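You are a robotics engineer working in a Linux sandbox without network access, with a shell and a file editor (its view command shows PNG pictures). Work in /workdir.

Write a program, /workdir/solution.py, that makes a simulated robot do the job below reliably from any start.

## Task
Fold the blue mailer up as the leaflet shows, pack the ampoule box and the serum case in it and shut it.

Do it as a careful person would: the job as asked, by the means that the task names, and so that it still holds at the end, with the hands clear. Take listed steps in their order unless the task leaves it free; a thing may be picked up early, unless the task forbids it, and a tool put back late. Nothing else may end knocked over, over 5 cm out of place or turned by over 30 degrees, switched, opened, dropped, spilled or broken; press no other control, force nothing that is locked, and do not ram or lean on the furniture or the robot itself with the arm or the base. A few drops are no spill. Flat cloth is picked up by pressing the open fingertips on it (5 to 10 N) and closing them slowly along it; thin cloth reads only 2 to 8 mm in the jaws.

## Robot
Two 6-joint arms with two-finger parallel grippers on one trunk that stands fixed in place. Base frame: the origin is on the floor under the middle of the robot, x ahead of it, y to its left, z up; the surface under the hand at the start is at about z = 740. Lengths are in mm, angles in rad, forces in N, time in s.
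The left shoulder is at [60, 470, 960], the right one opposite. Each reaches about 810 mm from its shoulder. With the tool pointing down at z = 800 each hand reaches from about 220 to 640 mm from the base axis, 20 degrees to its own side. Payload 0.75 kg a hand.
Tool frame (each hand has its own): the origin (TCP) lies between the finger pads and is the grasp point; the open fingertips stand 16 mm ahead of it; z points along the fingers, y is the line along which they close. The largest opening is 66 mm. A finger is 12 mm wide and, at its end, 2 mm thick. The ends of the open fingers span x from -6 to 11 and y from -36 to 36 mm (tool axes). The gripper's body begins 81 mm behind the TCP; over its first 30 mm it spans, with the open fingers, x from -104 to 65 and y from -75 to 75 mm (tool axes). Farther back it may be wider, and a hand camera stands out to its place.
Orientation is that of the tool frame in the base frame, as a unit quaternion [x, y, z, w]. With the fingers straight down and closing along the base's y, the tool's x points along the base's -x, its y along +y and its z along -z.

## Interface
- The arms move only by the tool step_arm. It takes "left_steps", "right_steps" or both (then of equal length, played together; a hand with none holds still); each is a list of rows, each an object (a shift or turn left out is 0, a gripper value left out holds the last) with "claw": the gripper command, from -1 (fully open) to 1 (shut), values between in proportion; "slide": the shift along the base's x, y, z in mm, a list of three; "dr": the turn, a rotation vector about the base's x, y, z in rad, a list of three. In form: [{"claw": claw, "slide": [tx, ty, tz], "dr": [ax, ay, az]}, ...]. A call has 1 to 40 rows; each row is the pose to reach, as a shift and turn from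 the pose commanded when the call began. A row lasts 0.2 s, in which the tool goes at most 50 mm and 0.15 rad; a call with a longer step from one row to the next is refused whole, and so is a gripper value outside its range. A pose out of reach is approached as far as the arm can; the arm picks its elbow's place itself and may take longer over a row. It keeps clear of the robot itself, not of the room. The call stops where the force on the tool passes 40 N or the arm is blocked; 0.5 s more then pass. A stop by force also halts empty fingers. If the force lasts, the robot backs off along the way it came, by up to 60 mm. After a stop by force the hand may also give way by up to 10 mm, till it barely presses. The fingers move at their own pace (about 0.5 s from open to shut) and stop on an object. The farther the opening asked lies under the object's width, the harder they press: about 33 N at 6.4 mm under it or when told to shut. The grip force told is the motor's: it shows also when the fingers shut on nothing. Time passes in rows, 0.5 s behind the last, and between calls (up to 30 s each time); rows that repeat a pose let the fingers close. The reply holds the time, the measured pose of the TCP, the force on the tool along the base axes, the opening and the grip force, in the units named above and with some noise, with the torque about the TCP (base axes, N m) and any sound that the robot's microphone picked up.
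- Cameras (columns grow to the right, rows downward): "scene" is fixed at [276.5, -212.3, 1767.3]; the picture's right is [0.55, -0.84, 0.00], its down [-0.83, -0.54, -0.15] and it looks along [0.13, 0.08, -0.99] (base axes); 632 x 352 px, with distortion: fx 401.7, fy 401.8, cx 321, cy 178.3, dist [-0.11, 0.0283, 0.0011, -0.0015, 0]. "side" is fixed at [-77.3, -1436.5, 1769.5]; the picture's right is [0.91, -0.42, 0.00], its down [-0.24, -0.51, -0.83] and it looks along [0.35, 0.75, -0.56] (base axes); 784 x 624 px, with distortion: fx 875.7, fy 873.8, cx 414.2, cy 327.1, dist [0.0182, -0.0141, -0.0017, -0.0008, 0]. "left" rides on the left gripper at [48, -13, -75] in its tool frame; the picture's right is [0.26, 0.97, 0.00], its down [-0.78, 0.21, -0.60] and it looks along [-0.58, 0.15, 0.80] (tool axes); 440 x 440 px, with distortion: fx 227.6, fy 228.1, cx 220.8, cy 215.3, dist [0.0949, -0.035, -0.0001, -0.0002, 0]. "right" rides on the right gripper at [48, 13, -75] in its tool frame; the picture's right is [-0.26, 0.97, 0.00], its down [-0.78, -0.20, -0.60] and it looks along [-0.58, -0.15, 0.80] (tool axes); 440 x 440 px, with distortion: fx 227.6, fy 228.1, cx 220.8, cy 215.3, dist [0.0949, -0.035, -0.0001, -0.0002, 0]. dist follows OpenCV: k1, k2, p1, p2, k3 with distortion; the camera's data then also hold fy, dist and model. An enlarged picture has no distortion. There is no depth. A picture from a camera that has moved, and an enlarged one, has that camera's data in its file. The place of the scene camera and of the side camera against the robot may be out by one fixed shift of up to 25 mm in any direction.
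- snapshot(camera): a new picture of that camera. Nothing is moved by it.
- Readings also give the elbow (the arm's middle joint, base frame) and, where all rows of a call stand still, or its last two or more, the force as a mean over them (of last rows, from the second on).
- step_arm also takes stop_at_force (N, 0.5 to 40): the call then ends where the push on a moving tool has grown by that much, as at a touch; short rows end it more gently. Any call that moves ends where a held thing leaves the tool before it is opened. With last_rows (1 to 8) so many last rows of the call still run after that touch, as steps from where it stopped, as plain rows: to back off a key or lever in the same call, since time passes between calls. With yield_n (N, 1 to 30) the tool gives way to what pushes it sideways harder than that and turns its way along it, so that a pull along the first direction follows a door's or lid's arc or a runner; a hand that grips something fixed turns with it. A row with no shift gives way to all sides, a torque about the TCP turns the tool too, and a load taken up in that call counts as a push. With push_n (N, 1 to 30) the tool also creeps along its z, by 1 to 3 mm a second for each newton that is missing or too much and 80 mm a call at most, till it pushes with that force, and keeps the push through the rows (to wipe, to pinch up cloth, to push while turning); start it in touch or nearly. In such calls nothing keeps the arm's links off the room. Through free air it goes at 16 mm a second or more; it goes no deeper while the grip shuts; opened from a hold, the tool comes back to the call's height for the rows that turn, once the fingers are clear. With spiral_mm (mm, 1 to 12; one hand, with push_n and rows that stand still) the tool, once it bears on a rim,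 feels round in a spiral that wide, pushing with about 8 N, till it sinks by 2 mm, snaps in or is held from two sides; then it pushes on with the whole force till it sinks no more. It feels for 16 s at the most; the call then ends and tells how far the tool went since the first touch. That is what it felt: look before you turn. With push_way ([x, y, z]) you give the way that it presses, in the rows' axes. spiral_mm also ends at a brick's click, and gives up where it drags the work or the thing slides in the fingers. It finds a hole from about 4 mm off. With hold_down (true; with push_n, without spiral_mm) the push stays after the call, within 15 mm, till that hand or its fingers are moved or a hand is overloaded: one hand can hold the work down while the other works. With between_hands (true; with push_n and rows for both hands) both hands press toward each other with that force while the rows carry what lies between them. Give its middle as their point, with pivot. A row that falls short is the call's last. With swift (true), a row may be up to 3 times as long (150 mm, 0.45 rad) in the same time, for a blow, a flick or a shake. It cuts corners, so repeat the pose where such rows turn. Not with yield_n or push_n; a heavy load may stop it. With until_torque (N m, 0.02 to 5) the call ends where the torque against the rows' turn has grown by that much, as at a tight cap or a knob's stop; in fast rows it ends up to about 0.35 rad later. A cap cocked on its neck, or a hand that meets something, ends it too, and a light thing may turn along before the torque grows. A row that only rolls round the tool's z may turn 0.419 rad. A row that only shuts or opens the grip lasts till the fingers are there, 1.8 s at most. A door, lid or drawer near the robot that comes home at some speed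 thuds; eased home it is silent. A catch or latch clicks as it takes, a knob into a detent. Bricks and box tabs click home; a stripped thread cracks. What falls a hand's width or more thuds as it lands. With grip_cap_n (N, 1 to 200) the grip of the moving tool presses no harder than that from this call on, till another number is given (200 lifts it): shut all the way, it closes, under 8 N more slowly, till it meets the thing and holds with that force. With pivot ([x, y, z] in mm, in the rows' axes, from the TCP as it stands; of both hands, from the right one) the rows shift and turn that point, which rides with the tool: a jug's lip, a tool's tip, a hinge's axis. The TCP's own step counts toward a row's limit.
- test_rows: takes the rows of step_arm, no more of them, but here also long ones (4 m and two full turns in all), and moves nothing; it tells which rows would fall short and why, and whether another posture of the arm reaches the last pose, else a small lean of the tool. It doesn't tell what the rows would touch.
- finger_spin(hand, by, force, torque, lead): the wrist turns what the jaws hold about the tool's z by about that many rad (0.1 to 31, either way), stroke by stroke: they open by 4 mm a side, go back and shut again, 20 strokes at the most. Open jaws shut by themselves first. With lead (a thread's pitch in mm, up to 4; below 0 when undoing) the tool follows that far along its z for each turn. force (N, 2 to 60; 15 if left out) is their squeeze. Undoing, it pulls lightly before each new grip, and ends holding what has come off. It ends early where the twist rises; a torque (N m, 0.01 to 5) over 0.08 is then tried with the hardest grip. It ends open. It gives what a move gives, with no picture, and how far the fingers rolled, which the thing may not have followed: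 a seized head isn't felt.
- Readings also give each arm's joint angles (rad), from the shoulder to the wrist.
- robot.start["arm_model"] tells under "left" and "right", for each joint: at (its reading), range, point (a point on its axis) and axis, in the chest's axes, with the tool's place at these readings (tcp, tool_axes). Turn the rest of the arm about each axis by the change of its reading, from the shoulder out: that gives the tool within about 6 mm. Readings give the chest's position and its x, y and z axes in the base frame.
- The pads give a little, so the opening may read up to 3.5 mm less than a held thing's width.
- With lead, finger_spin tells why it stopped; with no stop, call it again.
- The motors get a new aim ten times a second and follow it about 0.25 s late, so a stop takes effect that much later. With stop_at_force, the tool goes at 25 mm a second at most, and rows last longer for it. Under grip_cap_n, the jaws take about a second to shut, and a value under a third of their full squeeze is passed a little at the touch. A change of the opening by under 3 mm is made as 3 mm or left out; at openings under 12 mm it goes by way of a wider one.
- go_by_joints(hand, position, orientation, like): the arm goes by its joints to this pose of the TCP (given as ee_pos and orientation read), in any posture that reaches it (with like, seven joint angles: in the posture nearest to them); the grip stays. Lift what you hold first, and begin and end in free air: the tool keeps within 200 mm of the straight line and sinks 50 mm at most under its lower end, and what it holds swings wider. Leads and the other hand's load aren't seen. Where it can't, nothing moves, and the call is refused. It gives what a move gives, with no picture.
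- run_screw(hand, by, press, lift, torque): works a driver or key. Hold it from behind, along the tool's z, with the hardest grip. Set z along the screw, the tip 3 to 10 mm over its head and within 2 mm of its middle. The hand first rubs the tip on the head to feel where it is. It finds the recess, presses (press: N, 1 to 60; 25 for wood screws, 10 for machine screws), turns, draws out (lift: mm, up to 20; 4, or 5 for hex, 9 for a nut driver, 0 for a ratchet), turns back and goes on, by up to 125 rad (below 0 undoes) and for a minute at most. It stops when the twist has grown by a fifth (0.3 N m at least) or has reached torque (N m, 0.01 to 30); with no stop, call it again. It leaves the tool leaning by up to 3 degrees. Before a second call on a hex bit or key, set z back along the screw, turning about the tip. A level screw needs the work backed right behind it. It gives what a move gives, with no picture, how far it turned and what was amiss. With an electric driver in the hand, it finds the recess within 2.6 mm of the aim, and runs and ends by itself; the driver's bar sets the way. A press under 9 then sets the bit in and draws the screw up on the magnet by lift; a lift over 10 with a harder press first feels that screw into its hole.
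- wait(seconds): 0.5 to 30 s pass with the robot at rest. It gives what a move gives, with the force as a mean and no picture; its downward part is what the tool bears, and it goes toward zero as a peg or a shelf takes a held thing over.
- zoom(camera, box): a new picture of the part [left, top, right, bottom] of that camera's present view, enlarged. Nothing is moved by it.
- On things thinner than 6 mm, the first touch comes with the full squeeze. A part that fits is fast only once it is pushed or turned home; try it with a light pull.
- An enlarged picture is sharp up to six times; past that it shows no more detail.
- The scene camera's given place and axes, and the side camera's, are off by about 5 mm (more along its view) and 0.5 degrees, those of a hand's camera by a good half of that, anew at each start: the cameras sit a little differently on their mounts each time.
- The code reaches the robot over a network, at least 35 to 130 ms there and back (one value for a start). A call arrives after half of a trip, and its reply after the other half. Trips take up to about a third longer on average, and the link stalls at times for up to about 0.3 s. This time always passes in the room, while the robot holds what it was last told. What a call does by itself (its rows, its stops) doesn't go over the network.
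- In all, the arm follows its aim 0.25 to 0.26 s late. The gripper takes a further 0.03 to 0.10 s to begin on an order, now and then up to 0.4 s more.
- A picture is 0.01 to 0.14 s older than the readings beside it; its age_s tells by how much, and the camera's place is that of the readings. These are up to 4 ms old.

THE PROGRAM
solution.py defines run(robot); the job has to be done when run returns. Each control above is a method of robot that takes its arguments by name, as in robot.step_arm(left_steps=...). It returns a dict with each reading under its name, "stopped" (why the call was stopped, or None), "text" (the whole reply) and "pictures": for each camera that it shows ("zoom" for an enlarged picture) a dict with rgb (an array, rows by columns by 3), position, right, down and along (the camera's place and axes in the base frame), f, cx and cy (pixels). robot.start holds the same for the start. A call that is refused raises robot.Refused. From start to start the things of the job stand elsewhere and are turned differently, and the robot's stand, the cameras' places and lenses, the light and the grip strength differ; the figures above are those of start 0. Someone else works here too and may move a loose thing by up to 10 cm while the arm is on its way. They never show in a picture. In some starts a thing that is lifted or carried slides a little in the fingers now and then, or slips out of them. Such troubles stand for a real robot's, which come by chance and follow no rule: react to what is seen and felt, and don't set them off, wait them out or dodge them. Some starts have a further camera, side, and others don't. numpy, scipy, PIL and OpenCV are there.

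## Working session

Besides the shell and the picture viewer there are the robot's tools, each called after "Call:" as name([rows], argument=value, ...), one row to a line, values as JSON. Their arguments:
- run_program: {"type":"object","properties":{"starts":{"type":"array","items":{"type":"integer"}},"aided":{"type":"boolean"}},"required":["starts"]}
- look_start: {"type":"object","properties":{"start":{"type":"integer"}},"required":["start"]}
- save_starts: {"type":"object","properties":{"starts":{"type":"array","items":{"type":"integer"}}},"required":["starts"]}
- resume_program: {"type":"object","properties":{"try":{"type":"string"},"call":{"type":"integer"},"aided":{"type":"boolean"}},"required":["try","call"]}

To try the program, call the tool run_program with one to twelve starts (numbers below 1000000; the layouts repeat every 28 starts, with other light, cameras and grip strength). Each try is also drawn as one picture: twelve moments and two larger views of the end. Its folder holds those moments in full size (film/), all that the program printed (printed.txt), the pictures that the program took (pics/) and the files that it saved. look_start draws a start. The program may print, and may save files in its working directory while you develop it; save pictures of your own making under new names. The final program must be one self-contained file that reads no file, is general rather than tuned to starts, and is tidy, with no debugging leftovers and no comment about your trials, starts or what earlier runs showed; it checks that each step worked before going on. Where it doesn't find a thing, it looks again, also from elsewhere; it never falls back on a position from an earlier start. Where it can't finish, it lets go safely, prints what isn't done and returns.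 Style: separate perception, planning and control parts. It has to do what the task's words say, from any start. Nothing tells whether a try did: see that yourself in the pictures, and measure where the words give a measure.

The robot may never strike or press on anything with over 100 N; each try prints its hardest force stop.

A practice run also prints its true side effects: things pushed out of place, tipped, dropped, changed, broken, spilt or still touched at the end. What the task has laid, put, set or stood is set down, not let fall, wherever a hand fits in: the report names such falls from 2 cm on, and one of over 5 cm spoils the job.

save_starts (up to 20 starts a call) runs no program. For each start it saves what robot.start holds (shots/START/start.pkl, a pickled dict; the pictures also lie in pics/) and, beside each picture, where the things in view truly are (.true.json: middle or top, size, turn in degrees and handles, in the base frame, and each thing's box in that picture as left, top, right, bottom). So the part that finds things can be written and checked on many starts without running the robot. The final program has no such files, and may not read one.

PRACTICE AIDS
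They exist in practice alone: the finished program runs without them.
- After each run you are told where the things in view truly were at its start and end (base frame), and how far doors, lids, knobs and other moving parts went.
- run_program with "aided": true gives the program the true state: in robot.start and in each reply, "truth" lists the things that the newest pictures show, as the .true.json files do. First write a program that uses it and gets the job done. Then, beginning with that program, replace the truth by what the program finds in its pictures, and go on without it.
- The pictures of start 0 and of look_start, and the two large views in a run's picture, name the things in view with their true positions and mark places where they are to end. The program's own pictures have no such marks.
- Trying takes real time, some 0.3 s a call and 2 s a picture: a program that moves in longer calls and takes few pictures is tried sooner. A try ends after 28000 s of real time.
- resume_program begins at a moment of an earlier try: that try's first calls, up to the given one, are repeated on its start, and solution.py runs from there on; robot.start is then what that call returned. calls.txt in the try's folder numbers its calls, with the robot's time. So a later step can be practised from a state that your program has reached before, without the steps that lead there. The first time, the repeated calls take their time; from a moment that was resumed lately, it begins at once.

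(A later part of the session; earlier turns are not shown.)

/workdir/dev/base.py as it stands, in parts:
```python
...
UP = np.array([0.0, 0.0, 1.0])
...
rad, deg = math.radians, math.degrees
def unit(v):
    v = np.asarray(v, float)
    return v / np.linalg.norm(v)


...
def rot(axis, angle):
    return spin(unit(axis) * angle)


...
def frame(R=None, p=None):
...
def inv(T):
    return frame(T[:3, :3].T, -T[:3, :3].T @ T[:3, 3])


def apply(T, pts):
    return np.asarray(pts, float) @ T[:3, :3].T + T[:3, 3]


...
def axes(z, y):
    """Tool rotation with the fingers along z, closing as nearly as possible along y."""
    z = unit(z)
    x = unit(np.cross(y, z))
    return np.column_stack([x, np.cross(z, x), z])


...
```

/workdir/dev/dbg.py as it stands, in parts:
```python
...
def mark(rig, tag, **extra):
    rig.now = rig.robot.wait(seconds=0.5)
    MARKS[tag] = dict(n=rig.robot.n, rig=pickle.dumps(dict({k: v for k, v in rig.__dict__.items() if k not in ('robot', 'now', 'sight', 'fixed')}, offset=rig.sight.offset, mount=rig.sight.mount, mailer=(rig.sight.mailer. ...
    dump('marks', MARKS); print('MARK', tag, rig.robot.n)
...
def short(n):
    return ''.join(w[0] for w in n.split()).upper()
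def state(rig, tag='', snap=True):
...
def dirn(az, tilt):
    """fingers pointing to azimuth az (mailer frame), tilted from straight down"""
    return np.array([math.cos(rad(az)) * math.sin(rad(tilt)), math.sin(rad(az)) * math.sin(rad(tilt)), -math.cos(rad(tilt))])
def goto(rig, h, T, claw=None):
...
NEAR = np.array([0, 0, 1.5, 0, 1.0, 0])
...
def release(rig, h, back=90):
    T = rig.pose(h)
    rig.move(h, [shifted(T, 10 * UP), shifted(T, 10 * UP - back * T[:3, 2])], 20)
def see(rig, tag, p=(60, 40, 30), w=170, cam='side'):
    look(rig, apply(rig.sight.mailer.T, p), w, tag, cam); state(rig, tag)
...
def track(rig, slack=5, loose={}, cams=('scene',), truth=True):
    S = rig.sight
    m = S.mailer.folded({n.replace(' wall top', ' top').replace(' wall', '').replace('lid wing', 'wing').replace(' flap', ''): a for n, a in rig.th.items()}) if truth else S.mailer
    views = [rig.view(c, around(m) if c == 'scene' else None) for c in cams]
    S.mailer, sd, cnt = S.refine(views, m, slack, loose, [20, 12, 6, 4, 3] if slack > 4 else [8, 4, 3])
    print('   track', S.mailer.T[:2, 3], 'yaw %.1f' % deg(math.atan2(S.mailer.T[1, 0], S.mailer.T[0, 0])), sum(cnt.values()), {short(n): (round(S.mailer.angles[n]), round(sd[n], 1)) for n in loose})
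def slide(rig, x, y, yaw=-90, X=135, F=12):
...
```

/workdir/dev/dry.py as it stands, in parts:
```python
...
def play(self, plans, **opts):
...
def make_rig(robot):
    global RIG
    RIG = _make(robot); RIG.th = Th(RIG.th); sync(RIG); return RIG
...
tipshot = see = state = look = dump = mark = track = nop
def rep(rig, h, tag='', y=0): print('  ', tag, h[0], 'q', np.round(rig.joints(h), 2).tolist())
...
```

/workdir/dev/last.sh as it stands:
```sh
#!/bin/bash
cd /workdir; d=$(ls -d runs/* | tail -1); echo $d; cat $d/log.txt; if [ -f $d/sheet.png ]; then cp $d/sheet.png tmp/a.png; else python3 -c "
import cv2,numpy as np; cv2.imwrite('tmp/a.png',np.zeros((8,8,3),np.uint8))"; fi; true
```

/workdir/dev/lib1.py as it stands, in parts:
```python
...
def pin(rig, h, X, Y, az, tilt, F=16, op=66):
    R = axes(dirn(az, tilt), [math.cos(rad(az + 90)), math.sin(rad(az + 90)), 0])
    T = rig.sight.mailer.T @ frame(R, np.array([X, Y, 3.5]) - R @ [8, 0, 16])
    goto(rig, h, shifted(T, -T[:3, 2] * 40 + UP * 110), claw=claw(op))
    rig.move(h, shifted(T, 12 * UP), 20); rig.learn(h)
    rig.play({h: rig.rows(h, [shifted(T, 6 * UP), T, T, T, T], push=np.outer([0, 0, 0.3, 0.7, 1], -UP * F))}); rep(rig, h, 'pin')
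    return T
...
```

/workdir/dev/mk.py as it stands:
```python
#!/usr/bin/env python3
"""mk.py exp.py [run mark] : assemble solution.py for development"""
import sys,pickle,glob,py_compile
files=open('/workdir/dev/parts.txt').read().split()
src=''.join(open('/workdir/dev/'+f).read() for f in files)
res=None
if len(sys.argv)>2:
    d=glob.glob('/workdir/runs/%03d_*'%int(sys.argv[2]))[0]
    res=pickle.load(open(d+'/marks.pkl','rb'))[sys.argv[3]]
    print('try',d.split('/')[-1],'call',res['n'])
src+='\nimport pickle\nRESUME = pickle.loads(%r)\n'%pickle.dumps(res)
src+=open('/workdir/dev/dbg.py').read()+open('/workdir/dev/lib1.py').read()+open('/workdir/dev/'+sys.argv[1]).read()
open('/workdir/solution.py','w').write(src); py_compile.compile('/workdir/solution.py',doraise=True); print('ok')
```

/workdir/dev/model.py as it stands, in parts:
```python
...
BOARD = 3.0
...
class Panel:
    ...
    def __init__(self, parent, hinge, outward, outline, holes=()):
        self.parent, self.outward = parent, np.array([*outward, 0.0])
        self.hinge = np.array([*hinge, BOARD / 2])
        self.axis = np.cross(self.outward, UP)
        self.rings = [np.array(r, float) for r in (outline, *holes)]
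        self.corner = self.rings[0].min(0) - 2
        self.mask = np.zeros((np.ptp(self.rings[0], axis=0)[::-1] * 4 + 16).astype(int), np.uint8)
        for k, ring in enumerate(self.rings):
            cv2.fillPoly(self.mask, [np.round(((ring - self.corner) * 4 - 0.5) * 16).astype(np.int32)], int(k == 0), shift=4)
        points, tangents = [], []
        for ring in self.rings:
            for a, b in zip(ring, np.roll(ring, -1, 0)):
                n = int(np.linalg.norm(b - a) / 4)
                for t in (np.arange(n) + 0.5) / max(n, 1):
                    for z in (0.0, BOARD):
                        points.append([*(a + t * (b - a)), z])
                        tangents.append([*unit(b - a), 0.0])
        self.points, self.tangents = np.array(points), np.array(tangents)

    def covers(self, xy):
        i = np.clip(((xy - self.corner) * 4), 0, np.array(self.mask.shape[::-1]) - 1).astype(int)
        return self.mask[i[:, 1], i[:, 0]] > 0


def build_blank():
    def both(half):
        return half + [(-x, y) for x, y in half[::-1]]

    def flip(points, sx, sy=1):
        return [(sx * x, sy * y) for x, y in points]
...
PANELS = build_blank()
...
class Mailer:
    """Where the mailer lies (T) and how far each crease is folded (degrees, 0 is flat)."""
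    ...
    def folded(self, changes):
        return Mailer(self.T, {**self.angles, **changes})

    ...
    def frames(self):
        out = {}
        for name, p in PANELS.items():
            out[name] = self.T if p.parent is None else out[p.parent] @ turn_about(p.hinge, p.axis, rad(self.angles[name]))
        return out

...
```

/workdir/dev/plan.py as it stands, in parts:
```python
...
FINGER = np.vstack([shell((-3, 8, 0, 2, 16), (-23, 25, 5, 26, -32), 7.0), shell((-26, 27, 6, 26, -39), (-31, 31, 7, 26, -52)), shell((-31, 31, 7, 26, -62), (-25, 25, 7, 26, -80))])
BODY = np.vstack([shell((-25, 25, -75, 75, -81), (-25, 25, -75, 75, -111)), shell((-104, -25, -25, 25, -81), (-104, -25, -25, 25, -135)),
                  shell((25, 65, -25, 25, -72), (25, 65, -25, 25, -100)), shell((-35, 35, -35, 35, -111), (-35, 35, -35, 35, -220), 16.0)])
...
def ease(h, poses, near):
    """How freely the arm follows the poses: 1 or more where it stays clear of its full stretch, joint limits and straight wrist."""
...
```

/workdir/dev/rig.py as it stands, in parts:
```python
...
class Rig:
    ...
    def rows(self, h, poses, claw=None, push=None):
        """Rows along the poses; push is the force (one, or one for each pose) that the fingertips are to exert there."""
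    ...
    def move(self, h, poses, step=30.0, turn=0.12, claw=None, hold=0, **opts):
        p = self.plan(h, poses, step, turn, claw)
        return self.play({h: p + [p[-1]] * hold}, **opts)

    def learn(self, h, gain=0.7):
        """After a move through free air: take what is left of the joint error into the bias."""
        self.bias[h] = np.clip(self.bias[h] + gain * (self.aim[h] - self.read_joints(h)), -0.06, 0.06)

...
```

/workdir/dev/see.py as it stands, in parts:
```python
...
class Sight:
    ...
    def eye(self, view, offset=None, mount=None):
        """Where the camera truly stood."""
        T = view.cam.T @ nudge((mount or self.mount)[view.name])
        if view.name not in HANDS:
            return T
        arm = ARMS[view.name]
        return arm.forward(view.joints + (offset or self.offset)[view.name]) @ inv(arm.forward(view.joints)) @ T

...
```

View /workdir/tmp/a.png

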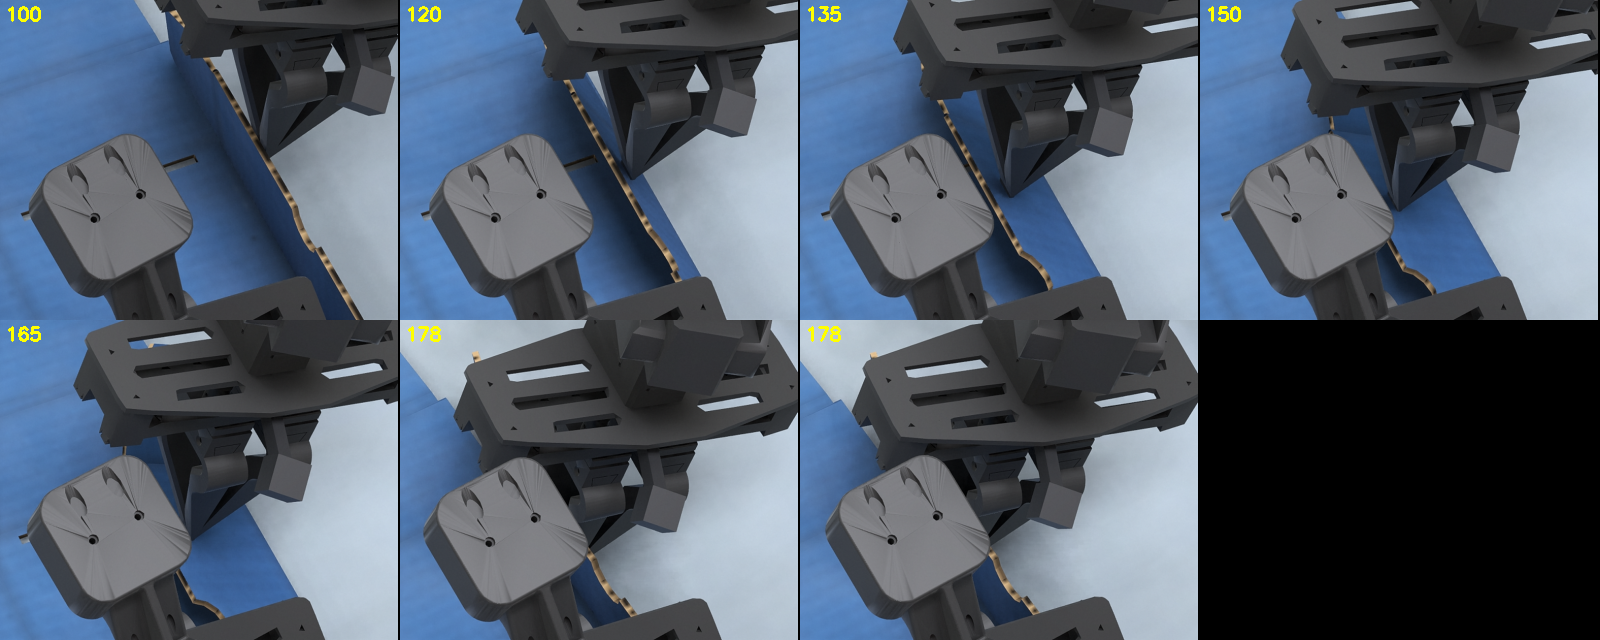

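```bash
cd /workdir/dev
python3 - <<'E'
s=open('model.py').read()
s=s.replace("""        points, tangents = [], []
""","""        self.away = cv2.distanceTransform(1 - self.mask, cv2.DIST_L2, 5) / 4
        points, tangents = [], []
""")
s=s.replace("""        return self.mask[i[:, 1], i[:, 0]] > 0
""","""        return self.mask[i[:, 1], i[:, 0]] > 0

    def distance(self, pts):
        at = (pts[:, :2] - self.corner) * 4
        i = np.clip(at, 0, np.array(self.mask.shape[::-1]) - 1).astype(int)
        aside = self.away[i[:, 1], i[:, 0]] + np.maximum(np.linalg.norm(at - i, axis=1) - 1.5, 0) / 4
        return np.hypot(aside, np.maximum(np.abs(pts[:, 2] - BOARD / 2) - BOARD / 2, 0))
""")
open('model.py','w').write(s)
E
cat >> lib1.py <<'E'
def clear(m, T, op, skip=12):
    """nearest panels to the hand's parts (fingertips left out)"""
    fin = FINGER[FINGER[:, 2] < 16 - skip] + [0, op / 2, 0]
    out = []
    for part, P in (('+', fin), ('-', fin * [1, -1, 1]), ('body', BODY)):
        W = apply(T, P)
        d = {short(n): PANELS[n].distance(apply(inv(F), W)).min() for n, F in m.frames().items()}; d['table'] = W[:, 2].min() - 740
        out += ['%s:%s %.0f' % (part, k, v) for k, v in d.items() if v < (12 if part == 'body' else 5)]
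    return ' '.join(out)
def orient(close, tilt, lean=0):
    """closing (+y) direction horizontal 'close'; fingers tilted towards +y by tilt, and towards tool +x by lean"""
    return axes(-UP, close) @ rot([1, 0, 0], -rad(tilt)) @ rot([0, 1, 0], rad(lean))
def put(rig, R, tip, side):
    return rig.sight.mailer.T @ frame(R, np.asarray(tip, float) - R @ [2.5, side, 16])
def on(name, angles, p):
    return apply(Mailer(np.eye(4)).folded(angles).frames()[name], p)
E
cat > e22.py <<'E'
def main(robot):
    rig = make_rig(robot); S = rig.sight
    h = 'right'; state(rig); track(rig, truth=False); MR = S.mailer.T[:3, :3]
    H = pin(rig, 'left', -45, -25, 25, 45, F=15, op=50)
    n = unit([0.337, 0.941, 0]); E = np.array([112, 219.2, 0.0])
    R = orient(-n, 9, 8)
    P = lambda a, out, dz=0, R=R: put(rig, R, on('back', {'back': a}, E + n * out + UP * 1.5) + UP * dz, -33)
    def tell(tag, shot=True):
        state(rig, tag); op = rig.now[h + '_opening']; rep(rig, h, tag, -op / 2)
        if shot: tipshot(rig, h, -1, tag, 40)
    print(MR.T @ P(0, 0)[:3, 2], MR.T @ P(0, 0)[:3, 0])
    goto(rig, h, P(0, 15, 80), claw=-1)
    for cap, steps in ((4, [[0.7, 1.4], [2, 3], [4, 5, 6], [7, 8, 10], [12, 14, 16, 18, 20]]),):
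        rig.move(h, P(0, 6, 10), 15, claw=-1, hold=2); rig.learn(h)
        rig.play({h: rig.rows(h, [P(0, 4, 4), P(0, 4, 0), P(0, 4, -1.5), P(0, 4, -1.5)], push=np.outer([0, 0, .5, 1], -UP * 2))}); tell('down', False)
        rig.play({h: rig.rows(h, [P(0, 3, -1.5)] * 3, claw=1, push=-MR @ n * 2 - UP * 3)}, grip_cap_n=cap); tell('cap')
        for A in steps:
            rig.play({h: rig.rows(h, [P(a, 2) for a in A], push=-MR @ n * 3)}); tell(str(A[-1]))
        see(rig, 'side', (60, 150, 30))
        rig.move(h, P(A[-1], 10), 3, claw=-1, hold=2); tell('rest', False)
    mark(rig, 'wing')
E
python3 mk.py e22.py 18 placed && python3 dry.py
```

```text
try 018_start1 call 57
ok
   !! ['left'] line [852, 811, 741] ['q4 0.17']
   !! ['left'] line [852, 812, 590] ['q4 0.07', '-step -0.47']
   !! ['left'] line [852, 813] ['q4 0.13']
   pin l q [1.04, 0.75, 1.73, 2.61, 0.14, -2.69]
[ 0.1 -0.2 -1. ] [ 0.9 -0.3  0.1]Traceback (most recent call last):
  File "/workdir/dev/dry.py", line 37, in <module>
    main(Fake())
    ~~~~^^^^^^^^
  File "<string>", line 860, in main
  File "<string>", line 733, in goto
Unreachable: right
```

```bash
cd /workdir/dev; python3 - <<'E'
s=open('e22.py').read()
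s=s.replace("pin(rig, 'left', -45, -25, 25, 45, F=15, op=50)","pin(rig, 'left', -55, -35, 25, 25, F=15, op=50)")
s=s.replace("R = orient(-n, 9, 8)","R = orient(n, -9, 8)").replace("UP * dz, -33)","UP * dz, 33)").replace("rep(rig, h, tag, -op / 2)","rep(rig, h, tag, op / 2)").replace("tipshot(rig, h, -1","tipshot(rig, h, 1")
s=s.replace("    goto(rig, h, P(0, 15","    for a in range(0, 140, 10): print(a, clear(S.mailer.folded({'back': a}), H, 50), '|', clear(S.mailer.folded({'back': a}), P(a, 0), 66), '%.1f' % ease(h, [P(a, 0)], NEAR))\n    goto(rig, h, P(0, 15")
open('e22.py','w').write(s)
E
python3 mk.py e22.py 18 placed && python3 dry.py
```

```text
try 018_start1 call 57
ok
   pin l q [1.06, 0.77, 1.5, 0.08, 0.44, -0.14]
[-0.2 -0.1 -1. ] [-0.9  0.4  0.1]
0  |  1.3
10  |  1.6
20  |  2.1
30  |  2.5
40  |  3.0
50  |  3.3
60  |  3.2
70  |  3.1
80  |  3.1
90  |  3.0
100 body:LW 11 |  2.8
110 body:L 0 body:T 0 body:LW 0 |  2.7
120 +:L 0 +:LW 0 body:L 0 body:T 0 body:LW 0 |  2.5
130 +:L 0 +:LW 0 body:L 0 body:T 0 body:LW 0 |  2.3
   down r q [0.44, 1.05, 0.87, 0.22, 1.24, 2.3]
   cap r q [0.44, 1.05, 0.87, 0.22, 1.24, 2.3]
   1.4 r q [0.44, 1.03, 0.88, 0.22, 1.25, 2.3]
   3 r q [0.44, 1.02, 0.88, 0.22, 1.25, 2.3]
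   6 r q [0.44, 1.01, 0.89, 0.22, 1.26, 2.3]
   10 r q [0.44, 0.98, 0.9, 0.22, 1.28, 2.31]
   20 r q [0.45, 0.91, 0.94, 0.22, 1.3, 2.32]
   rest r q [0.44, 0.93, 0.89, 0.22, 1.33, 2.32]
```

Call:
resume_program(try="018_start1", call=57, aided=true)

```text
start 1: the program ran to its end; ended at 145 s after 60 calls; force stops 0; side effects: trial box is still touched; trial box front is still touched; picture: runs/034_start1/film.png
truly, at the start (base frame, mm): blue mailer middle [380.0, -159.0, 741.0], turned -94.0 degrees; ampoule box middle [359.0, 198.0, 749.0], turned 43.0 degrees; blue mailer inside top [384.0, -160.0, 743.0], turned -94.0 degrees; serum case middle [412.0, -496.0, 749.0], turned 93.0 degrees; blue mailer left inner wall middle [392.0, 31.0, 741.0], turned to 0.0 degrees (shut 90.0, open 0.0); blue mailer left wall top middle [390.0, -2.0, 741.0], turned to 0.0 degrees (shut 90.0, open 0.0); blue mailer left outer wall middle [388.0, -36.0, 741.0], turned to -0.0 degrees (shut 90.0, open 0.0); blue mailer left front ear middle [299.0, -38.0, 741.0], turned to -0.0 degrees (shut 90.0, open 0.0); blue mailer right inner wall middle [367.0, -350.0, 741.0], turned to 0.0 degrees (shut 90.0, open 0.0); blue mailer right wall top middle [369.0, -317.0, 741.0], turned to 0.0 degrees (shut 90.0, open 0.0); blue mailer left back ear middle [475.0, -49.0, 741.0], turned to 0.0 degrees (shut 90.0, open 0.0); blue mailer right outer wall middle [372.0, -283.0, 741.0], turned to -0.0 degrees (shut 90.0, open 0.0); blue mailer right back ear middle [460.0, -281.0, 741.0], turned to 0.0 degrees (shut 90.0, open 0.0); blue mailer right front ear middle [284.0, -269.0, 741.0], turned to -0.0 degrees (shut 90.0, open 0.0); blue mailer front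 wall middle [291.0, -154.0, 741.0], turned to 0.0 degrees (shut 90.0, open 0.0); blue mailer back wall middle [469.0, -165.0, 741.0], turned to -0.0 degrees (shut 90.0, open 0.0)
truly, at the end (base frame, mm): blue mailer middle [363.0, -82.0, 741.0], turned -92.0 degrees; ampoule box middle [359.0, 198.0, 749.0], turned 43.0 degrees; blue mailer inside top [367.0, -82.0, 743.0], turned -92.0 degrees; serum case middle [412.0, -496.0, 749.0], turned 93.0 degrees; blue mailer front wall middle [274.0, -79.0, 741.0], turned to 0.0 degrees (shut 90.0, open 0.0); blue mailer right lid wing middle [539.0, -191.0, 742.0], turned to 0.1 degrees (shut 90.0, open 0.0); blue mailer left outer wall middle [366.0, 42.0, 742.0], turned to 0.1 degrees (shut 90.0, open 0.0); blue mailer left front ear middle [278.0, 37.0, 742.0], turned to 0.0 degrees (shut 90.0, open 0.0); blue mailer left wall top middle [367.0, 76.0, 742.0], turned to 0.6 degrees (shut 90.0, open 0.0); blue mailer right back ear middle [448.0, -200.0, 742.0], turned to 0.1 degrees (shut 90.0, open 0.0); blue mailer lid middle [540.0, -86.0, 742.0], turned to 0.3 degrees (shut 90.0, open 0.0); blue mailer back wall middle [453.0, -84.0, 742.0], turned to -0.0 degrees (shut 90.0, open 0.0); blue mailer left back ear middle [454.0, 32.0, 741.0], turned to 0.0 degrees (shut 90.0, open 0.0); blue mailer left inner wall middle [368.0, 109.0, 742.0], turned to -0.0 degrees (shut 90.0, open 0.0); blue mailer tuck flap middle [625.0, -89.0, 742.0], turned to -0.2 degrees (shut 90.0, open 0.0); blue mailer right front ear middle [272.0, -195.0, 742.0], turned to 0.1 degrees (shut 90.0, open 0.0)
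truly, parts that move: blue mailer left inner wall turns from 90 (shut) to 0 (open) degrees: 0 at the start, 0 to 0 on the way, -0 at the end; blue mailer left wall top turns from 90 (shut) to 0 (open) degrees: 0 at the start, 0 to 0.6 on the way, 0.6 at the end; blue mailer left outer wall turns from 90 (shut) to 0 (open) degrees: -0 at the start, -0 to 0.2 on the way, 0.1 at the end; blue mailer left front ear turns from 90 (shut) to 0 (open) degrees: -0 at the start, -0 to -0 on the way, 0 at the end; blue mailer right inner wall turns from 90 (shut) to 0 (open) degrees: 0 at the start, 0 to 0 on the way, -0 at the end; blue mailer right wall top turns from 90 (shut) to 0 (open) degrees: 0 at the start, 0 to 0.7 on the way, 0.7 at the end; blue mailer left back ear turns from 90 (shut) to 0 (open) degrees: 0 at the start, 0 to 0 on the way, 0 at the end; blue mailer right outer wall turns from 90 (shut) to 0 (open) degrees: -0 at the start, -0 to 0.1 on the way, 0.1 at the end
```

```bash
/workdir/dev/last.sh
```

```text
runs/034_start1
[] t=114 ([367.0, -84.0, 742.0], -90.0, 0) 
   track [365.9 -81.5] yaw -90.3 [746. 717.] {}
  pin l tip [-49.7 -34.2   4.7] aim [-65.7 -41.6 -19.8] F [ 9.9  6.2 16.8] q 0.08 0.46 -0.14 op 50.5  
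[-0.2 -0.1 -1. ] [-0.9  0.4  0.1]
0  |  1.3
10  |  1.6
20  |  2.1
30  |  2.5
40  |  3.0
50  |  3.3
60  |  3.2
70  |  3.1
80  |  3.1
90  |  3.0
100 body:LW 11 |  2.8
110 body:L 0 body:T 0 body:LW 0 |  2.7
120 +:L 0 +:LW 0 body:L 0 body:T 0 body:LW 0 |  2.5
130 +:L 0 +:LW 0 body:L 0 body:T 0 body:LW 0 |  2.3
[down] t=130 ([366.0, -82.0, 741.0], -90.0, 0) 
  down r tip [113.6 223.8   2.4] aim [114.1 221.   -3.2] F [-3.6  9.8 13.9] q 0.22 1.24 2.30 op 64.5  
[cap] t=132 ([366.0, -82.0, 741.0], -91.0, 0) 
  cap r tip [112.8 219.5   2.2] aim [108.4 209.8  -4.9] F [3.8 0.3 8.1] q 0.22 1.24 2.30 op 52.0  
[1.4] t=134 ([364.0, -82.0, 741.0], -91.0, 0) 
  1.4 r tip [114.3 215.7   2.8] aim [104.4 208.    5.1] F [-3.7 22.3 -4.8] q 0.23 1.25 2.30 op 50.2  
[3] t=135 ([364.0, -82.0, 741.0], -91.0, 0) 
  3 r tip [115.9 215.1   5.9] aim [104.3 207.8   9.7] F [-4.8 21.2 -5.8] q 0.23 1.26 2.30 op 50.0  
[6] t=137 ([363.0, -82.0, 741.0], -91.0, 0) BW=2 L=2 RLW=2
  6 r tip [115.9 214.5  13.9] aim [104.3 207.2  18.2] F [-2.1 17.8 -4.7] q 0.23 1.27 2.30 op 50.0  
[10] t=139 ([363.0, -82.0, 741.0], -92.0, 0) BW=5 L=4 RLW=4
  10 r tip [116.2 212.9  25. ] aim [104.2 205.4  29.5] F [-3.3 18.7 -4.6] q 0.23 1.28 2.31 op 49.5  
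[20] t=141 ([363.0, -82.0, 741.0], -92.0, 0) BW=11 L=10 RLW=8
  20 r tip [115.9 205.7  52.6] aim [104.2 198.2  57. ] F [-5.7 18.5 -3.5] q 0.23 1.31 2.32 op 49.5  
[side] t=141 ([363.0, -82.0, 741.0], -92.0, 0) BW=11 L=10 RLW=8
[rest] t=144 ([363.0, -82.0, 741.0], -92.0, 0) 
  rest r tip [115.6 218.8  59.2] aim [115.3 218.2  59.6] F [  6.7 -13.7   0.6] q 0.22 1.33 2.32 op 65.5  
MARK wing 117
```

View /workdir/tmp/a.png

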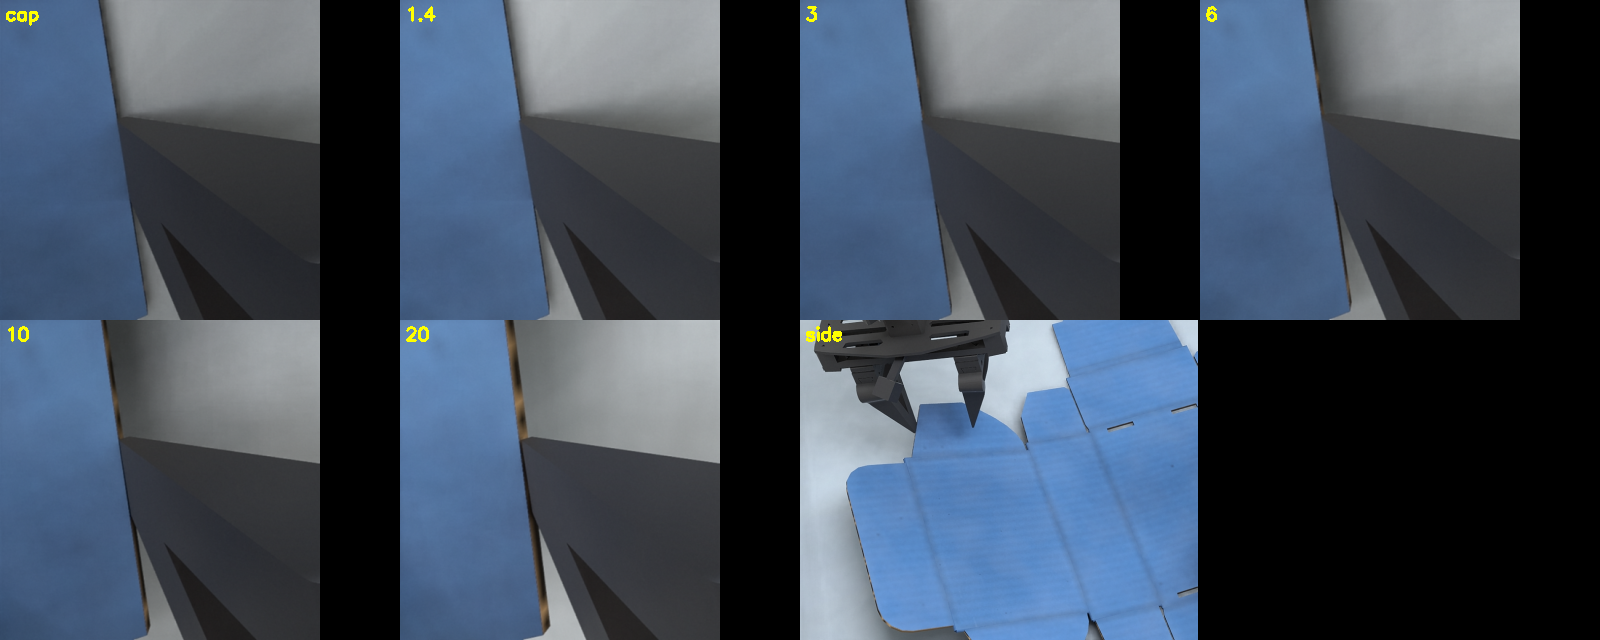

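```bash
cd /workdir/dev; cat > e23.py <<'E'
def main(robot):
    rig = make_rig(robot); S = rig.sight
    h = 'right'; track(rig, truth=False); MR = S.mailer.T[:3, :3]
    n = unit([0.337, 0.941, 0]); E = np.array([112, 219.2, 0.0])
    R = orient(n, -9, 8)
    def W(a, p, f=1):
        k = min(1, a / 12) * f
        return on('right wing', {'back': a, 'lid': 9 * k, 'right wing': 6 * k}, p)
    P = lambda a, out, dz=0, R=R: put(rig, R, W(a, E + n * out + UP * 1.5) + UP * dz, 33)
    def tell(tag, shot=True):
        state(rig, tag); op = rig.now[h + '_opening']; rep(rig, h, tag, op / 2)
        if shot: tipshot(rig, h, 1, tag, 40)
    rig.move(h, P(0, 6, 10), 15, claw=-1, hold=2); rig.learn(h)
    rig.play({h: rig.rows(h, [P(0, 4, 4), P(0, 4, 0), P(0, 4, -1.5), P(0, 4, -1.5)], push=np.outer([0, 0, .5, 1], -UP * 2))}); tell('down', False)
    rig.play({h: rig.rows(h, [P(0, 3, -1.5)] * 3, claw=1, push=-MR @ n * 1 - UP * 3)}, grip_cap_n=4); tell('cap', False)
    for A in ([0.5, 1, 2, 3, 4, 6, 8, 10, 12], [14, 16, 18], [20, 22, 24, 26]):
        rig.play({h: rig.rows(h, [P(a, 2) for a in A], push=-MR @ n * 1.5)}); tell(str(A[-1]))
    rig.move(h, P(A[-1], 10), 3, claw=-1, hold=2); tell('rest', False)
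    see(rig, 'rest', (60, 150, 30))
    mark(rig, 'wing')
    R2 = orient(n, -25, 12)
    rig.move(h, [P(0, 12, 40, R2), P(0, 10, 8, R2)], 15, claw=-1, grip_cap_n=200); rig.learn(h)
    rig.move(h, [P(0, 6, 1, R2), P(0, -10, 1, R2)], 4); tell('under')
    Q = lambda a: put(rig, orient(n, -np.interp(a, [0, 60, 90], [25, 12, 5]), 12), W(a, E - n * np.interp(a, [0, 60], [10, 16]) - UP * np.interp(a, [0, 60, 90], [8, 4, 1])), 33)
    for A in (range(4, 31, 3), range(33, 61, 4), range(64, 97, 4)):
        rig.move(h, [Q(a) for a in A]); tell(str(A[-1])); see(rig, str(A[-1]), (60, 100, 80), 220)
    mark(rig, 'up')
E
python3 mk.py e23.py 34 wing && python3 dry.py | grep '!!'
```

```text
try 034_start1 call 117
okTraceback (most recent call last):
  File "/workdir/dev/dry.py", line 37, in <module>
    main(Fake())
    ~~~~^^^^^^^^
  File "<string>", line 870, in main
  File "<string>", line 589, in move
  File "<string>", line 586, in plan
  File "<string>", line 559, in rows
Unreachable: right hand
```

Call:
resume_program(try="034_start1", call=117, aided=true)

```text
start 1: the program ran to its end; ended at 162 s after 39 calls; force stops 0; side effects: trial box is still touched; trial box front is still touched; picture: runs/035_start1/film.png
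truly, at the start (base frame, mm): blue mailer middle [380.0, -159.0, 741.0], turned -94.0 degrees; ampoule box middle [359.0, 198.0, 749.0], turned 43.0 degrees; blue mailer inside top [384.0, -160.0, 743.0], turned -94.0 degrees; serum case middle [412.0, -496.0, 749.0], turned 93.0 degrees; blue mailer left inner wall middle [392.0, 31.0, 741.0], turned to 0.0 degrees (shut 90.0, open 0.0); blue mailer left wall top middle [390.0, -2.0, 741.0], turned to 0.0 degrees (shut 90.0, open 0.0); blue mailer left outer wall middle [388.0, -36.0, 741.0], turned to -0.0 degrees (shut 90.0, open 0.0); blue mailer left front ear middle [299.0, -38.0, 741.0], turned to -0.0 degrees (shut 90.0, open 0.0); blue mailer right inner wall middle [367.0, -350.0, 741.0], turned to 0.0 degrees (shut 90.0, open 0.0); blue mailer right wall top middle [369.0, -317.0, 741.0], turned to 0.0 degrees (shut 90.0, open 0.0); blue mailer left back ear middle [475.0, -49.0, 741.0], turned to 0.0 degrees (shut 90.0, open 0.0); blue mailer right outer wall middle [372.0, -283.0, 741.0], turned to -0.0 degrees (shut 90.0, open 0.0); blue mailer right back ear middle [460.0, -281.0, 741.0], turned to 0.0 degrees (shut 90.0, open 0.0); blue mailer right front ear middle [284.0, -269.0, 741.0], turned to -0.0 degrees (shut 90.0, open 0.0); blue mailer front wall middle [291.0, -154.0, 741.0], turned to 0.0 degrees (shut 90.0, open 0.0); blue mailer back wall middle [469.0, -165.0, 741.0], turned to -0.0 degrees (shut 90.0, open 0.0)
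truly, at the end (base frame, mm): blue mailer middle [361.0, -82.0, 741.0], turned -92.0 degrees; ampoule box middle [359.0, 198.0, 749.0], turned 43.0 degrees; blue mailer inside top [365.0, -82.0, 743.0], turned -92.0 degrees; serum case middle [412.0, -496.0, 749.0], turned 93.0 degrees; blue mailer front wall middle [272.0, -78.0, 741.0], turned to 0.0 degrees (shut 90.0, open 0.0); blue mailer left outer wall middle [366.0, 42.0, 742.0], turned to 0.0 degrees (shut 90.0, open 0.0); blue mailer left front ear middle [278.0, 38.0, 742.0], turned to 0.0 degrees (shut 90.0, open 0.0); blue mailer right lid wing middle [535.0, -193.0, 742.0], turned to -0.3 degrees (shut 90.0, open 0.0); blue mailer left wall top middle [368.0, 76.0, 742.0], turned to 0.6 degrees (shut 90.0, open 0.0); blue mailer back wall middle [451.0, -85.0, 742.0], turned to 0.5 degrees (shut 90.0, open 0.0); blue mailer right back ear middle [445.0, -201.0, 742.0], turned to 0.1 degrees (shut 90.0, open 0.0); blue mailer left back ear middle [454.0, 31.0, 742.0], turned to 0.0 degrees (shut 90.0, open 0.0); blue mailer left inner wall middle [369.0, 109.0, 742.0], turned to -0.0 degrees (shut 90.0, open 0.0); blue mailer lid middle [539.0, -89.0, 742.0], turned to -0.6 degrees (shut 90.0, open 0.0); blue mailer right front ear middle [269.0, -194.0, 742.0], turned to 0.1 degrees (shut 90.0, open 0.0); blue mailer tuck flap middle [623.0, -92.0, 742.0], turned to -0.1 degrees (shut 90.0, open 0.0)
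truly, parts that move: blue mailer left inner wall turns from 90 (shut) to 0 (open) degrees: 0 at the start, 0 to 0 on the way, -0 at the end; blue mailer left wall top turns from 90 (shut) to 0 (open) degrees: 0 at the start, 0 to 0.6 on the way, 0.6 at the end; blue mailer left outer wall turns from 90 (shut) to 0 (open) degrees: -0 at the start, -0 to 0.2 on the way, 0 at the end; blue mailer left front ear turns from 90 (shut) to 0 (open) degrees: -0 at the start, -0 to -0 on the way, 0 at the end; blue mailer right inner wall turns from 90 (shut) to 0 (open) degrees: 0 at the start, 0 to 0 on the way, -0 at the end; blue mailer right wall top turns from 90 (shut) to 0 (open) degrees: 0 at the start, 0 to 0.7 on the way, 0.7 at the end; blue mailer left back ear turns from 90 (shut) to 0 (open) degrees: 0 at the start, 0 to 0 on the way, 0 at the end; blue mailer right outer wall turns from 90 (shut) to 0 (open) degrees: -0 at the start, -0 to 0.1 on the way, 0.1 at the end
EXC et(h), poses if isinstance(poses, list) else [poses], step, turn), claw)
           ~~~~~~~~~^^^^^^^^^^^^^^^^^^^^^^^^^^^^^^^^^^^^^^^^^^^^^^^^^^^^^^^^^^^^^^^^^^^^^^^^^^^^^^^^^^^^^^^^^^^^^^
  File "solution.py", line 559, in rows
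    raise Unreachable('%s hand' % h)
<run_path>.Unreachable: right hand
```

```bash
/workdir/dev/last.sh
```

```text
runs/035_start1
   track [362.4 -80.1] yaw -91.5 [592. 551.] {}
[down] t=149 ([363.0, -82.0, 741.0], -92.0, 0) 
  down r tip [112.7 223.7   2.1] aim [114.1 221.   -3.1] F [ 1.3 -1.4 11.9] q 0.22 1.20 2.31 op 64.5  
[cap] t=151 ([363.0, -82.0, 741.0], -92.0, 0) 
  cap r tip [112.4 220.2   2.9] aim [110.6 212.4  -4.4] F [ 4.1 -0.8  6.6] q 0.23 1.20 2.31 op 53.5  
[12] t=154 ([362.0, -82.0, 741.0], -92.0, 0) BW=11 L=10 RLW=8
  12 r tip [115.1 207.5  53.4] aim [107.1 201.9  54. ] F [-4.  18.2 -2.2] q 0.22 1.27 2.33 op 50.5  
[18] t=156 ([361.0, -82.0, 741.0], -92.0, 0) BW=15 L=13 RLW=11
  18 r tip [114.8 201.5  68.9] aim [107.1 195.5  69.8] F [-4.8 18.6 -2.5] q 0.22 1.28 2.34 op 50.2  
[26] t=158 ([361.0, -82.0, 741.0], -92.0, 0) 
  26 r tip [104.9 176.6  87.4] aim [104.7 177.7  90.8] F [-4.3  7.8 -2.7] q 0.22 1.29 2.35 op 35.2  
[rest] t=160 ([361.0, -82.0, 741.0], -92.0, 0) 
  rest r tip [115.1 202.2  95.2] aim [115.2 200.7  93.4] F [  7.1 -13.3  -0.4] q 0.22 1.31 2.35 op 65.8  
[rest] t=160 ([361.0, -82.0, 741.0], -92.0, 0) 
MARK wing 156
Traceback (most recent call last):
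  File "solution.py", line 681, in run
    main(Spy(robot))
    ~~~~^^^^^^^^^^^^
  File "solution.py", line 870, in main
    rig.move(h, [P(0, 12, 40, R2), P(0, 10, 8, R2)], 15, claw=-1, grip_cap_n=200); rig.learn(h)
    ~~~~~~~~^^^^^^^^^^^^^^^^^^^^^^^^^^^^^^^^^^^^^^^^^^^^^^^^^^^^^^^^^^^^^^^^^^^^^
  File "solution.py", line 589, in move
    p = self.plan(h, poses, step, turn, claw)
  File "solution.py", line 586, in plan
    return self.rows(h, polyline(self.target(h), poses if isinstance(poses, list) else [poses], step, turn), claw)
           ~~~~~~~~~^^^^^^^^^^^^^^^^^^^^^^^^^^^^^^^^^^^^^^^^^^^^^^^^^^^^^^^^^^^^^^^^^^^^^^^^^^^^^^^^^^^^^^^^^^^^^^
  File "solution.py", line 559, in rows
    raise Unreachable('%s hand' % h)
<run_path>.Unreachable: right hand
```

View /workdir/tmp/a.png

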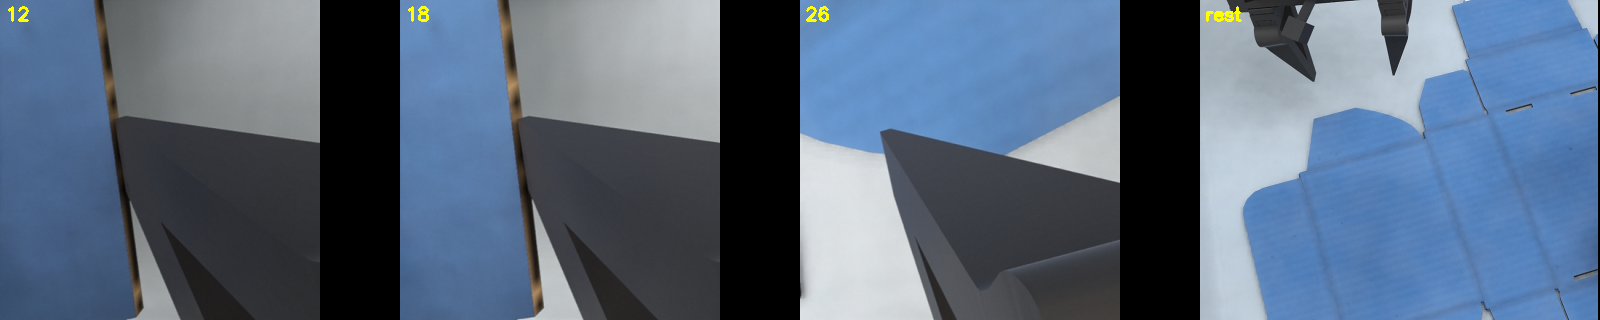

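```bash
cd /workdir/dev; cat >> lib1.py <<'E'
def pin_auto(rig, h, X, Y, azs, F=15, op=66, tilts=(5, 12, 20, 28, 36, 44), D=None):
    def T(az, tilt):
        R = axes(dirn(az, tilt), [math.cos(rad(az + 90)), math.sin(rad(az + 90)), 0])
        return rig.sight.mailer.T @ frame(R, np.array([X, Y, 3.5]) - R @ [8, 0, 16])
    az, tilt = max(((a, t) for t in tilts for a in azs), key=lambda k: min(1, ease(h, [T(*k)] + ([] if D is None else [D @ T(*k)]), NEAR)))
    print('   pin az', az, 'tilt', tilt)
    return pin(rig, h, X, Y, az, tilt, F, op)
def edge_lift(rig, h, E, n, r, top=35, flip=1, come=True, name=None, lean=0):
    """E: edge point (table level), n: outward, r: distance from the hinge"""
    MR = rig.sight.mailer.T[:3, :3]; n = unit(n); E = np.array(E, float)
    R = orient(n * flip, -9 * flip, lean)
    P = lambda a, out, dz=0: put(rig, R, E + n * ((r + out) * math.cos(rad(a)) - r) + UP * (1.5 + dz + (r + out) * math.sin(rad(a))), 33 * flip)
    if come: goto(rig, h, P(0, 15, 80), claw=-1)
    for k in range(4):
        for cap, A in ((4, [2, 4]), (5, np.arange(3, top + 1, 4))):
            rig.move(h, P(0, 6, 10), 15, claw=-1, hold=2); rig.learn(h)
            rig.play({h: rig.rows(h, [P(0, 4, 4), P(0, 4, 0), P(0, 4, -1.5), P(0, 4, -1.5)], push=np.outer([0, 0, .5, 1], -UP * 2))})
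            rig.play({h: rig.rows(h, [P(0, 3, -1.5)] * 3, claw=1, push=-MR @ n * 1.5 - UP * 3)}, grip_cap_n=cap); o0 = rig.now[h + '_opening']
            rig.play({h: rig.rows(h, [P(a, 2) for a in A], push=-MR @ n * 2.5)}); o1 = rig.now[h + '_opening']; state(rig, 'lift op %.1f -> %.1f' % (o0, o1))
            rig.move(h, P(A[-1], 10), 3, claw=-1, hold=2); state(rig, '   rest'); print('      ', rig.th.get(name))
        if o1 > 40: break
    rig.move(h, P(A[-1], 15, 30), grip_cap_n=200)
def lid_point(a, p, wing=0, lid=9):
    k = min(1, a / 12)
    return on('right wing', {'back': a, 'lid': lid * k, 'right wing': wing + 6 * k}, p)
E
cat > e24.py <<'E'
def main(robot):
    rig = make_rig(robot); S = rig.sight
    h = 'right'; state(rig); track(rig, truth=False)
    slide(rig, 330, -90); state(rig); track(rig, truth=False); MR = S.mailer.T[:3, :3]
    pin_auto(rig, 'left', -45, 190, (0, 15, 30))
    edge_lift(rig, h, [134.8, 192, 0], [1, 0, 0], 53, 39, flip=1, name='right lid wing')
    release(rig, 'left'); track(rig)
    pin_auto(rig, 'left', -55, -35, (25, 10, 40), op=50, tilts=(20, 28, 12))
    mark(rig, 'wing')
    n = unit([0.337, 0.941, 0]); E = np.array([116, 217.8, 0.0]); w = rig.th['right lid wing']
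    def tell(tag, shot=True):
        state(rig, tag); op = rig.now[h + '_opening']; rep(rig, h, tag, op / 2)
        if shot: tipshot(rig, h, 1, tag, 40)
    R = orient(n, -15, 10)
    P = lambda out, z: put(rig, R, lid_point(0, E + n * out, w) * [1, 1, 0] + UP * z, 33)
    goto(rig, h, P(14, 70), claw=-1); rig.move(h, P(10, 8), 15); rig.learn(h)
    rig.move(h, [P(6, 2), P(-2, 1.5)], 3); tell('under')
    Q = lambda a: put(rig, orient(n, -np.interp(a, [0, 60, 90], [15, 12, 5]), 10), lid_point(a, E - n * np.interp(a, [0, 25, 60], [3, 6, 16]) - UP * np.interp(a, [0, 60, 90], [6, 4, 1]), w), 33)
    for A in ([1, 2, 3, 4, 6, 8, 10, 12], range(15, 31, 3), range(33, 61, 4), range(64, 93, 4)):
        rig.play({h: rig.rows(h, [Q(a) for a in A], push=-MR @ n * 1.0)}); tell(str(A[-1]))
    see(rig, str(A[-1]), (60, 100, 80), 220)
    mark(rig, 'up')
E
python3 mk.py e24.py 18 placed && python3 dry.py | grep -v ' q '
```

```text
try 018_start1 call 57
ok
   pin az 30 tilt 44
       0.1
       0.1
       0.1
       0.1
       0.1
       0.1
       0.1
       0.1
   pin az 25 tilt 20
```

Call:
resume_program(try="018_start1", call=57, aided=true)

```text
start 1: the program ran to its end; ended at 252 s after 156 calls; force stops 0; side effects: trial box is still touched; trial box front is still touched; picture: runs/036_start1/film.png
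truly, at the start (base frame, mm): blue mailer middle [380.0, -159.0, 741.0], turned -94.0 degrees; ampoule box middle [359.0, 198.0, 749.0], turned 43.0 degrees; blue mailer inside top [384.0, -160.0, 743.0], turned -94.0 degrees; serum case middle [412.0, -496.0, 749.0], turned 93.0 degrees; blue mailer left inner wall middle [392.0, 31.0, 741.0], turned to 0.0 degrees (shut 90.0, open 0.0); blue mailer left wall top middle [390.0, -2.0, 741.0], turned to 0.0 degrees (shut 90.0, open 0.0); blue mailer left outer wall middle [388.0, -36.0, 741.0], turned to -0.0 degrees (shut 90.0, open 0.0); blue mailer left front ear middle [299.0, -38.0, 741.0], turned to -0.0 degrees (shut 90.0, open 0.0); blue mailer right inner wall middle [367.0, -350.0, 741.0], turned to 0.0 degrees (shut 90.0, open 0.0); blue mailer right wall top middle [369.0, -317.0, 741.0], turned to 0.0 degrees (shut 90.0, open 0.0); blue mailer left back ear middle [475.0, -49.0, 741.0], turned to 0.0 degrees (shut 90.0, open 0.0); blue mailer right outer wall middle [372.0, -283.0, 741.0], turned to -0.0 degrees (shut 90.0, open 0.0); blue mailer right back ear middle [460.0, -281.0, 741.0], turned to 0.0 degrees (shut 90.0, open 0.0); blue mailer right front ear middle [284.0, -269.0, 741.0], turned to -0.0 degrees (shut 90.0, open 0.0); blue mailer front wall middle [291.0, -154.0, 741.0], turned to 0.0 degrees (shut 90.0, open 0.0); blue mailer back wall middle [469.0, -165.0, 741.0], turned to -0.0 degrees (shut 90.0, open 0.0)
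truly, at the end (base frame, mm): blue mailer middle [335.0, -82.0, 741.0], turned -90.0 degrees; ampoule box middle [359.0, 198.0, 749.0], turned 43.0 degrees; blue mailer inside top [339.0, -82.0, 743.0], turned -90.0 degrees; serum case middle [412.0, -496.0, 749.0], turned 93.0 degrees; blue mailer front wall middle [246.0, -82.0, 742.0], turned to 0.1 degrees (shut 90.0, open 0.0); blue mailer left outer wall middle [334.0, 42.0, 741.0], turned to 0.0 degrees (shut 90.0, open 0.0); blue mailer left front ear middle [246.0, 34.0, 742.0], turned to 0.0 degrees (shut 90.0, open 0.0); blue mailer left wall top middle [334.0, 76.0, 742.0], turned to 0.5 degrees (shut 90.0, open 0.0); blue mailer back wall middle [425.0, -81.0, 742.0], turned to 0.2 degrees (shut 90.0, open 0.0); blue mailer left back ear middle [422.0, 35.0, 742.0], turned to 0.2 degrees (shut 90.0, open 0.0); blue mailer left inner wall middle [334.0, 109.0, 742.0], turned to -0.0 degrees (shut 90.0, open 0.0); blue mailer right outer wall middle [336.0, -206.0, 742.0], turned to 0.1 degrees (shut 90.0, open 0.0); blue mailer right wall top middle [337.0, -240.0, 742.0], turned to 0.6 degrees (shut 90.0, open 0.0); blue mailer right front ear middle [248.0, -199.0, 742.0], turned to 0.0 degrees (shut 90.0, open 0.0); blue mailer right inner wall middle [337.0, -273.0, 742.0], turned to -0.0 degrees (shut 90.0, open 0.0); blue mailer right back ear middle [424.0, -197.0, 742.0], turned to 0.0 degrees (shut 90.0, open 0.0)
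truly, parts that move: blue mailer left inner wall turns from 90 (shut) to 0 (open) degrees: 0 at the start, 0 to 0 on the way, -0 at the end; blue mailer left wall top turns from 90 (shut) to 0 (open) degrees: 0 at the start, 0 to 0.6 on the way, 0.5 at the end; blue mailer left outer wall turns from 90 (shut) to 0 (open) degrees: -0 at the start, -0.1 to 0.1 on the way, 0 at the end; blue mailer left front ear turns from 90 (shut) to 0 (open) degrees: -0 at the start, -0 to -0 on the way, 0 at the end; blue mailer right inner wall turns from 90 (shut) to 0 (open) degrees: 0 at the start, 0 to 0 on the way, -0 at the end; blue mailer right wall top turns from 90 (shut) to 0 (open) degrees: 0 at the start, 0 to 0.7 on the way, 0.6 at the end; blue mailer left back ear turns from 90 (shut) to 0 (open) degrees: 0 at the start, 0 to 0.2 on the way, 0.2 at the end; blue mailer right outer wall turns from 90 (shut) to 0 (open) degrees: -0 at the start, -0.1 to 0.1 on the way, 0.1 at the end
```

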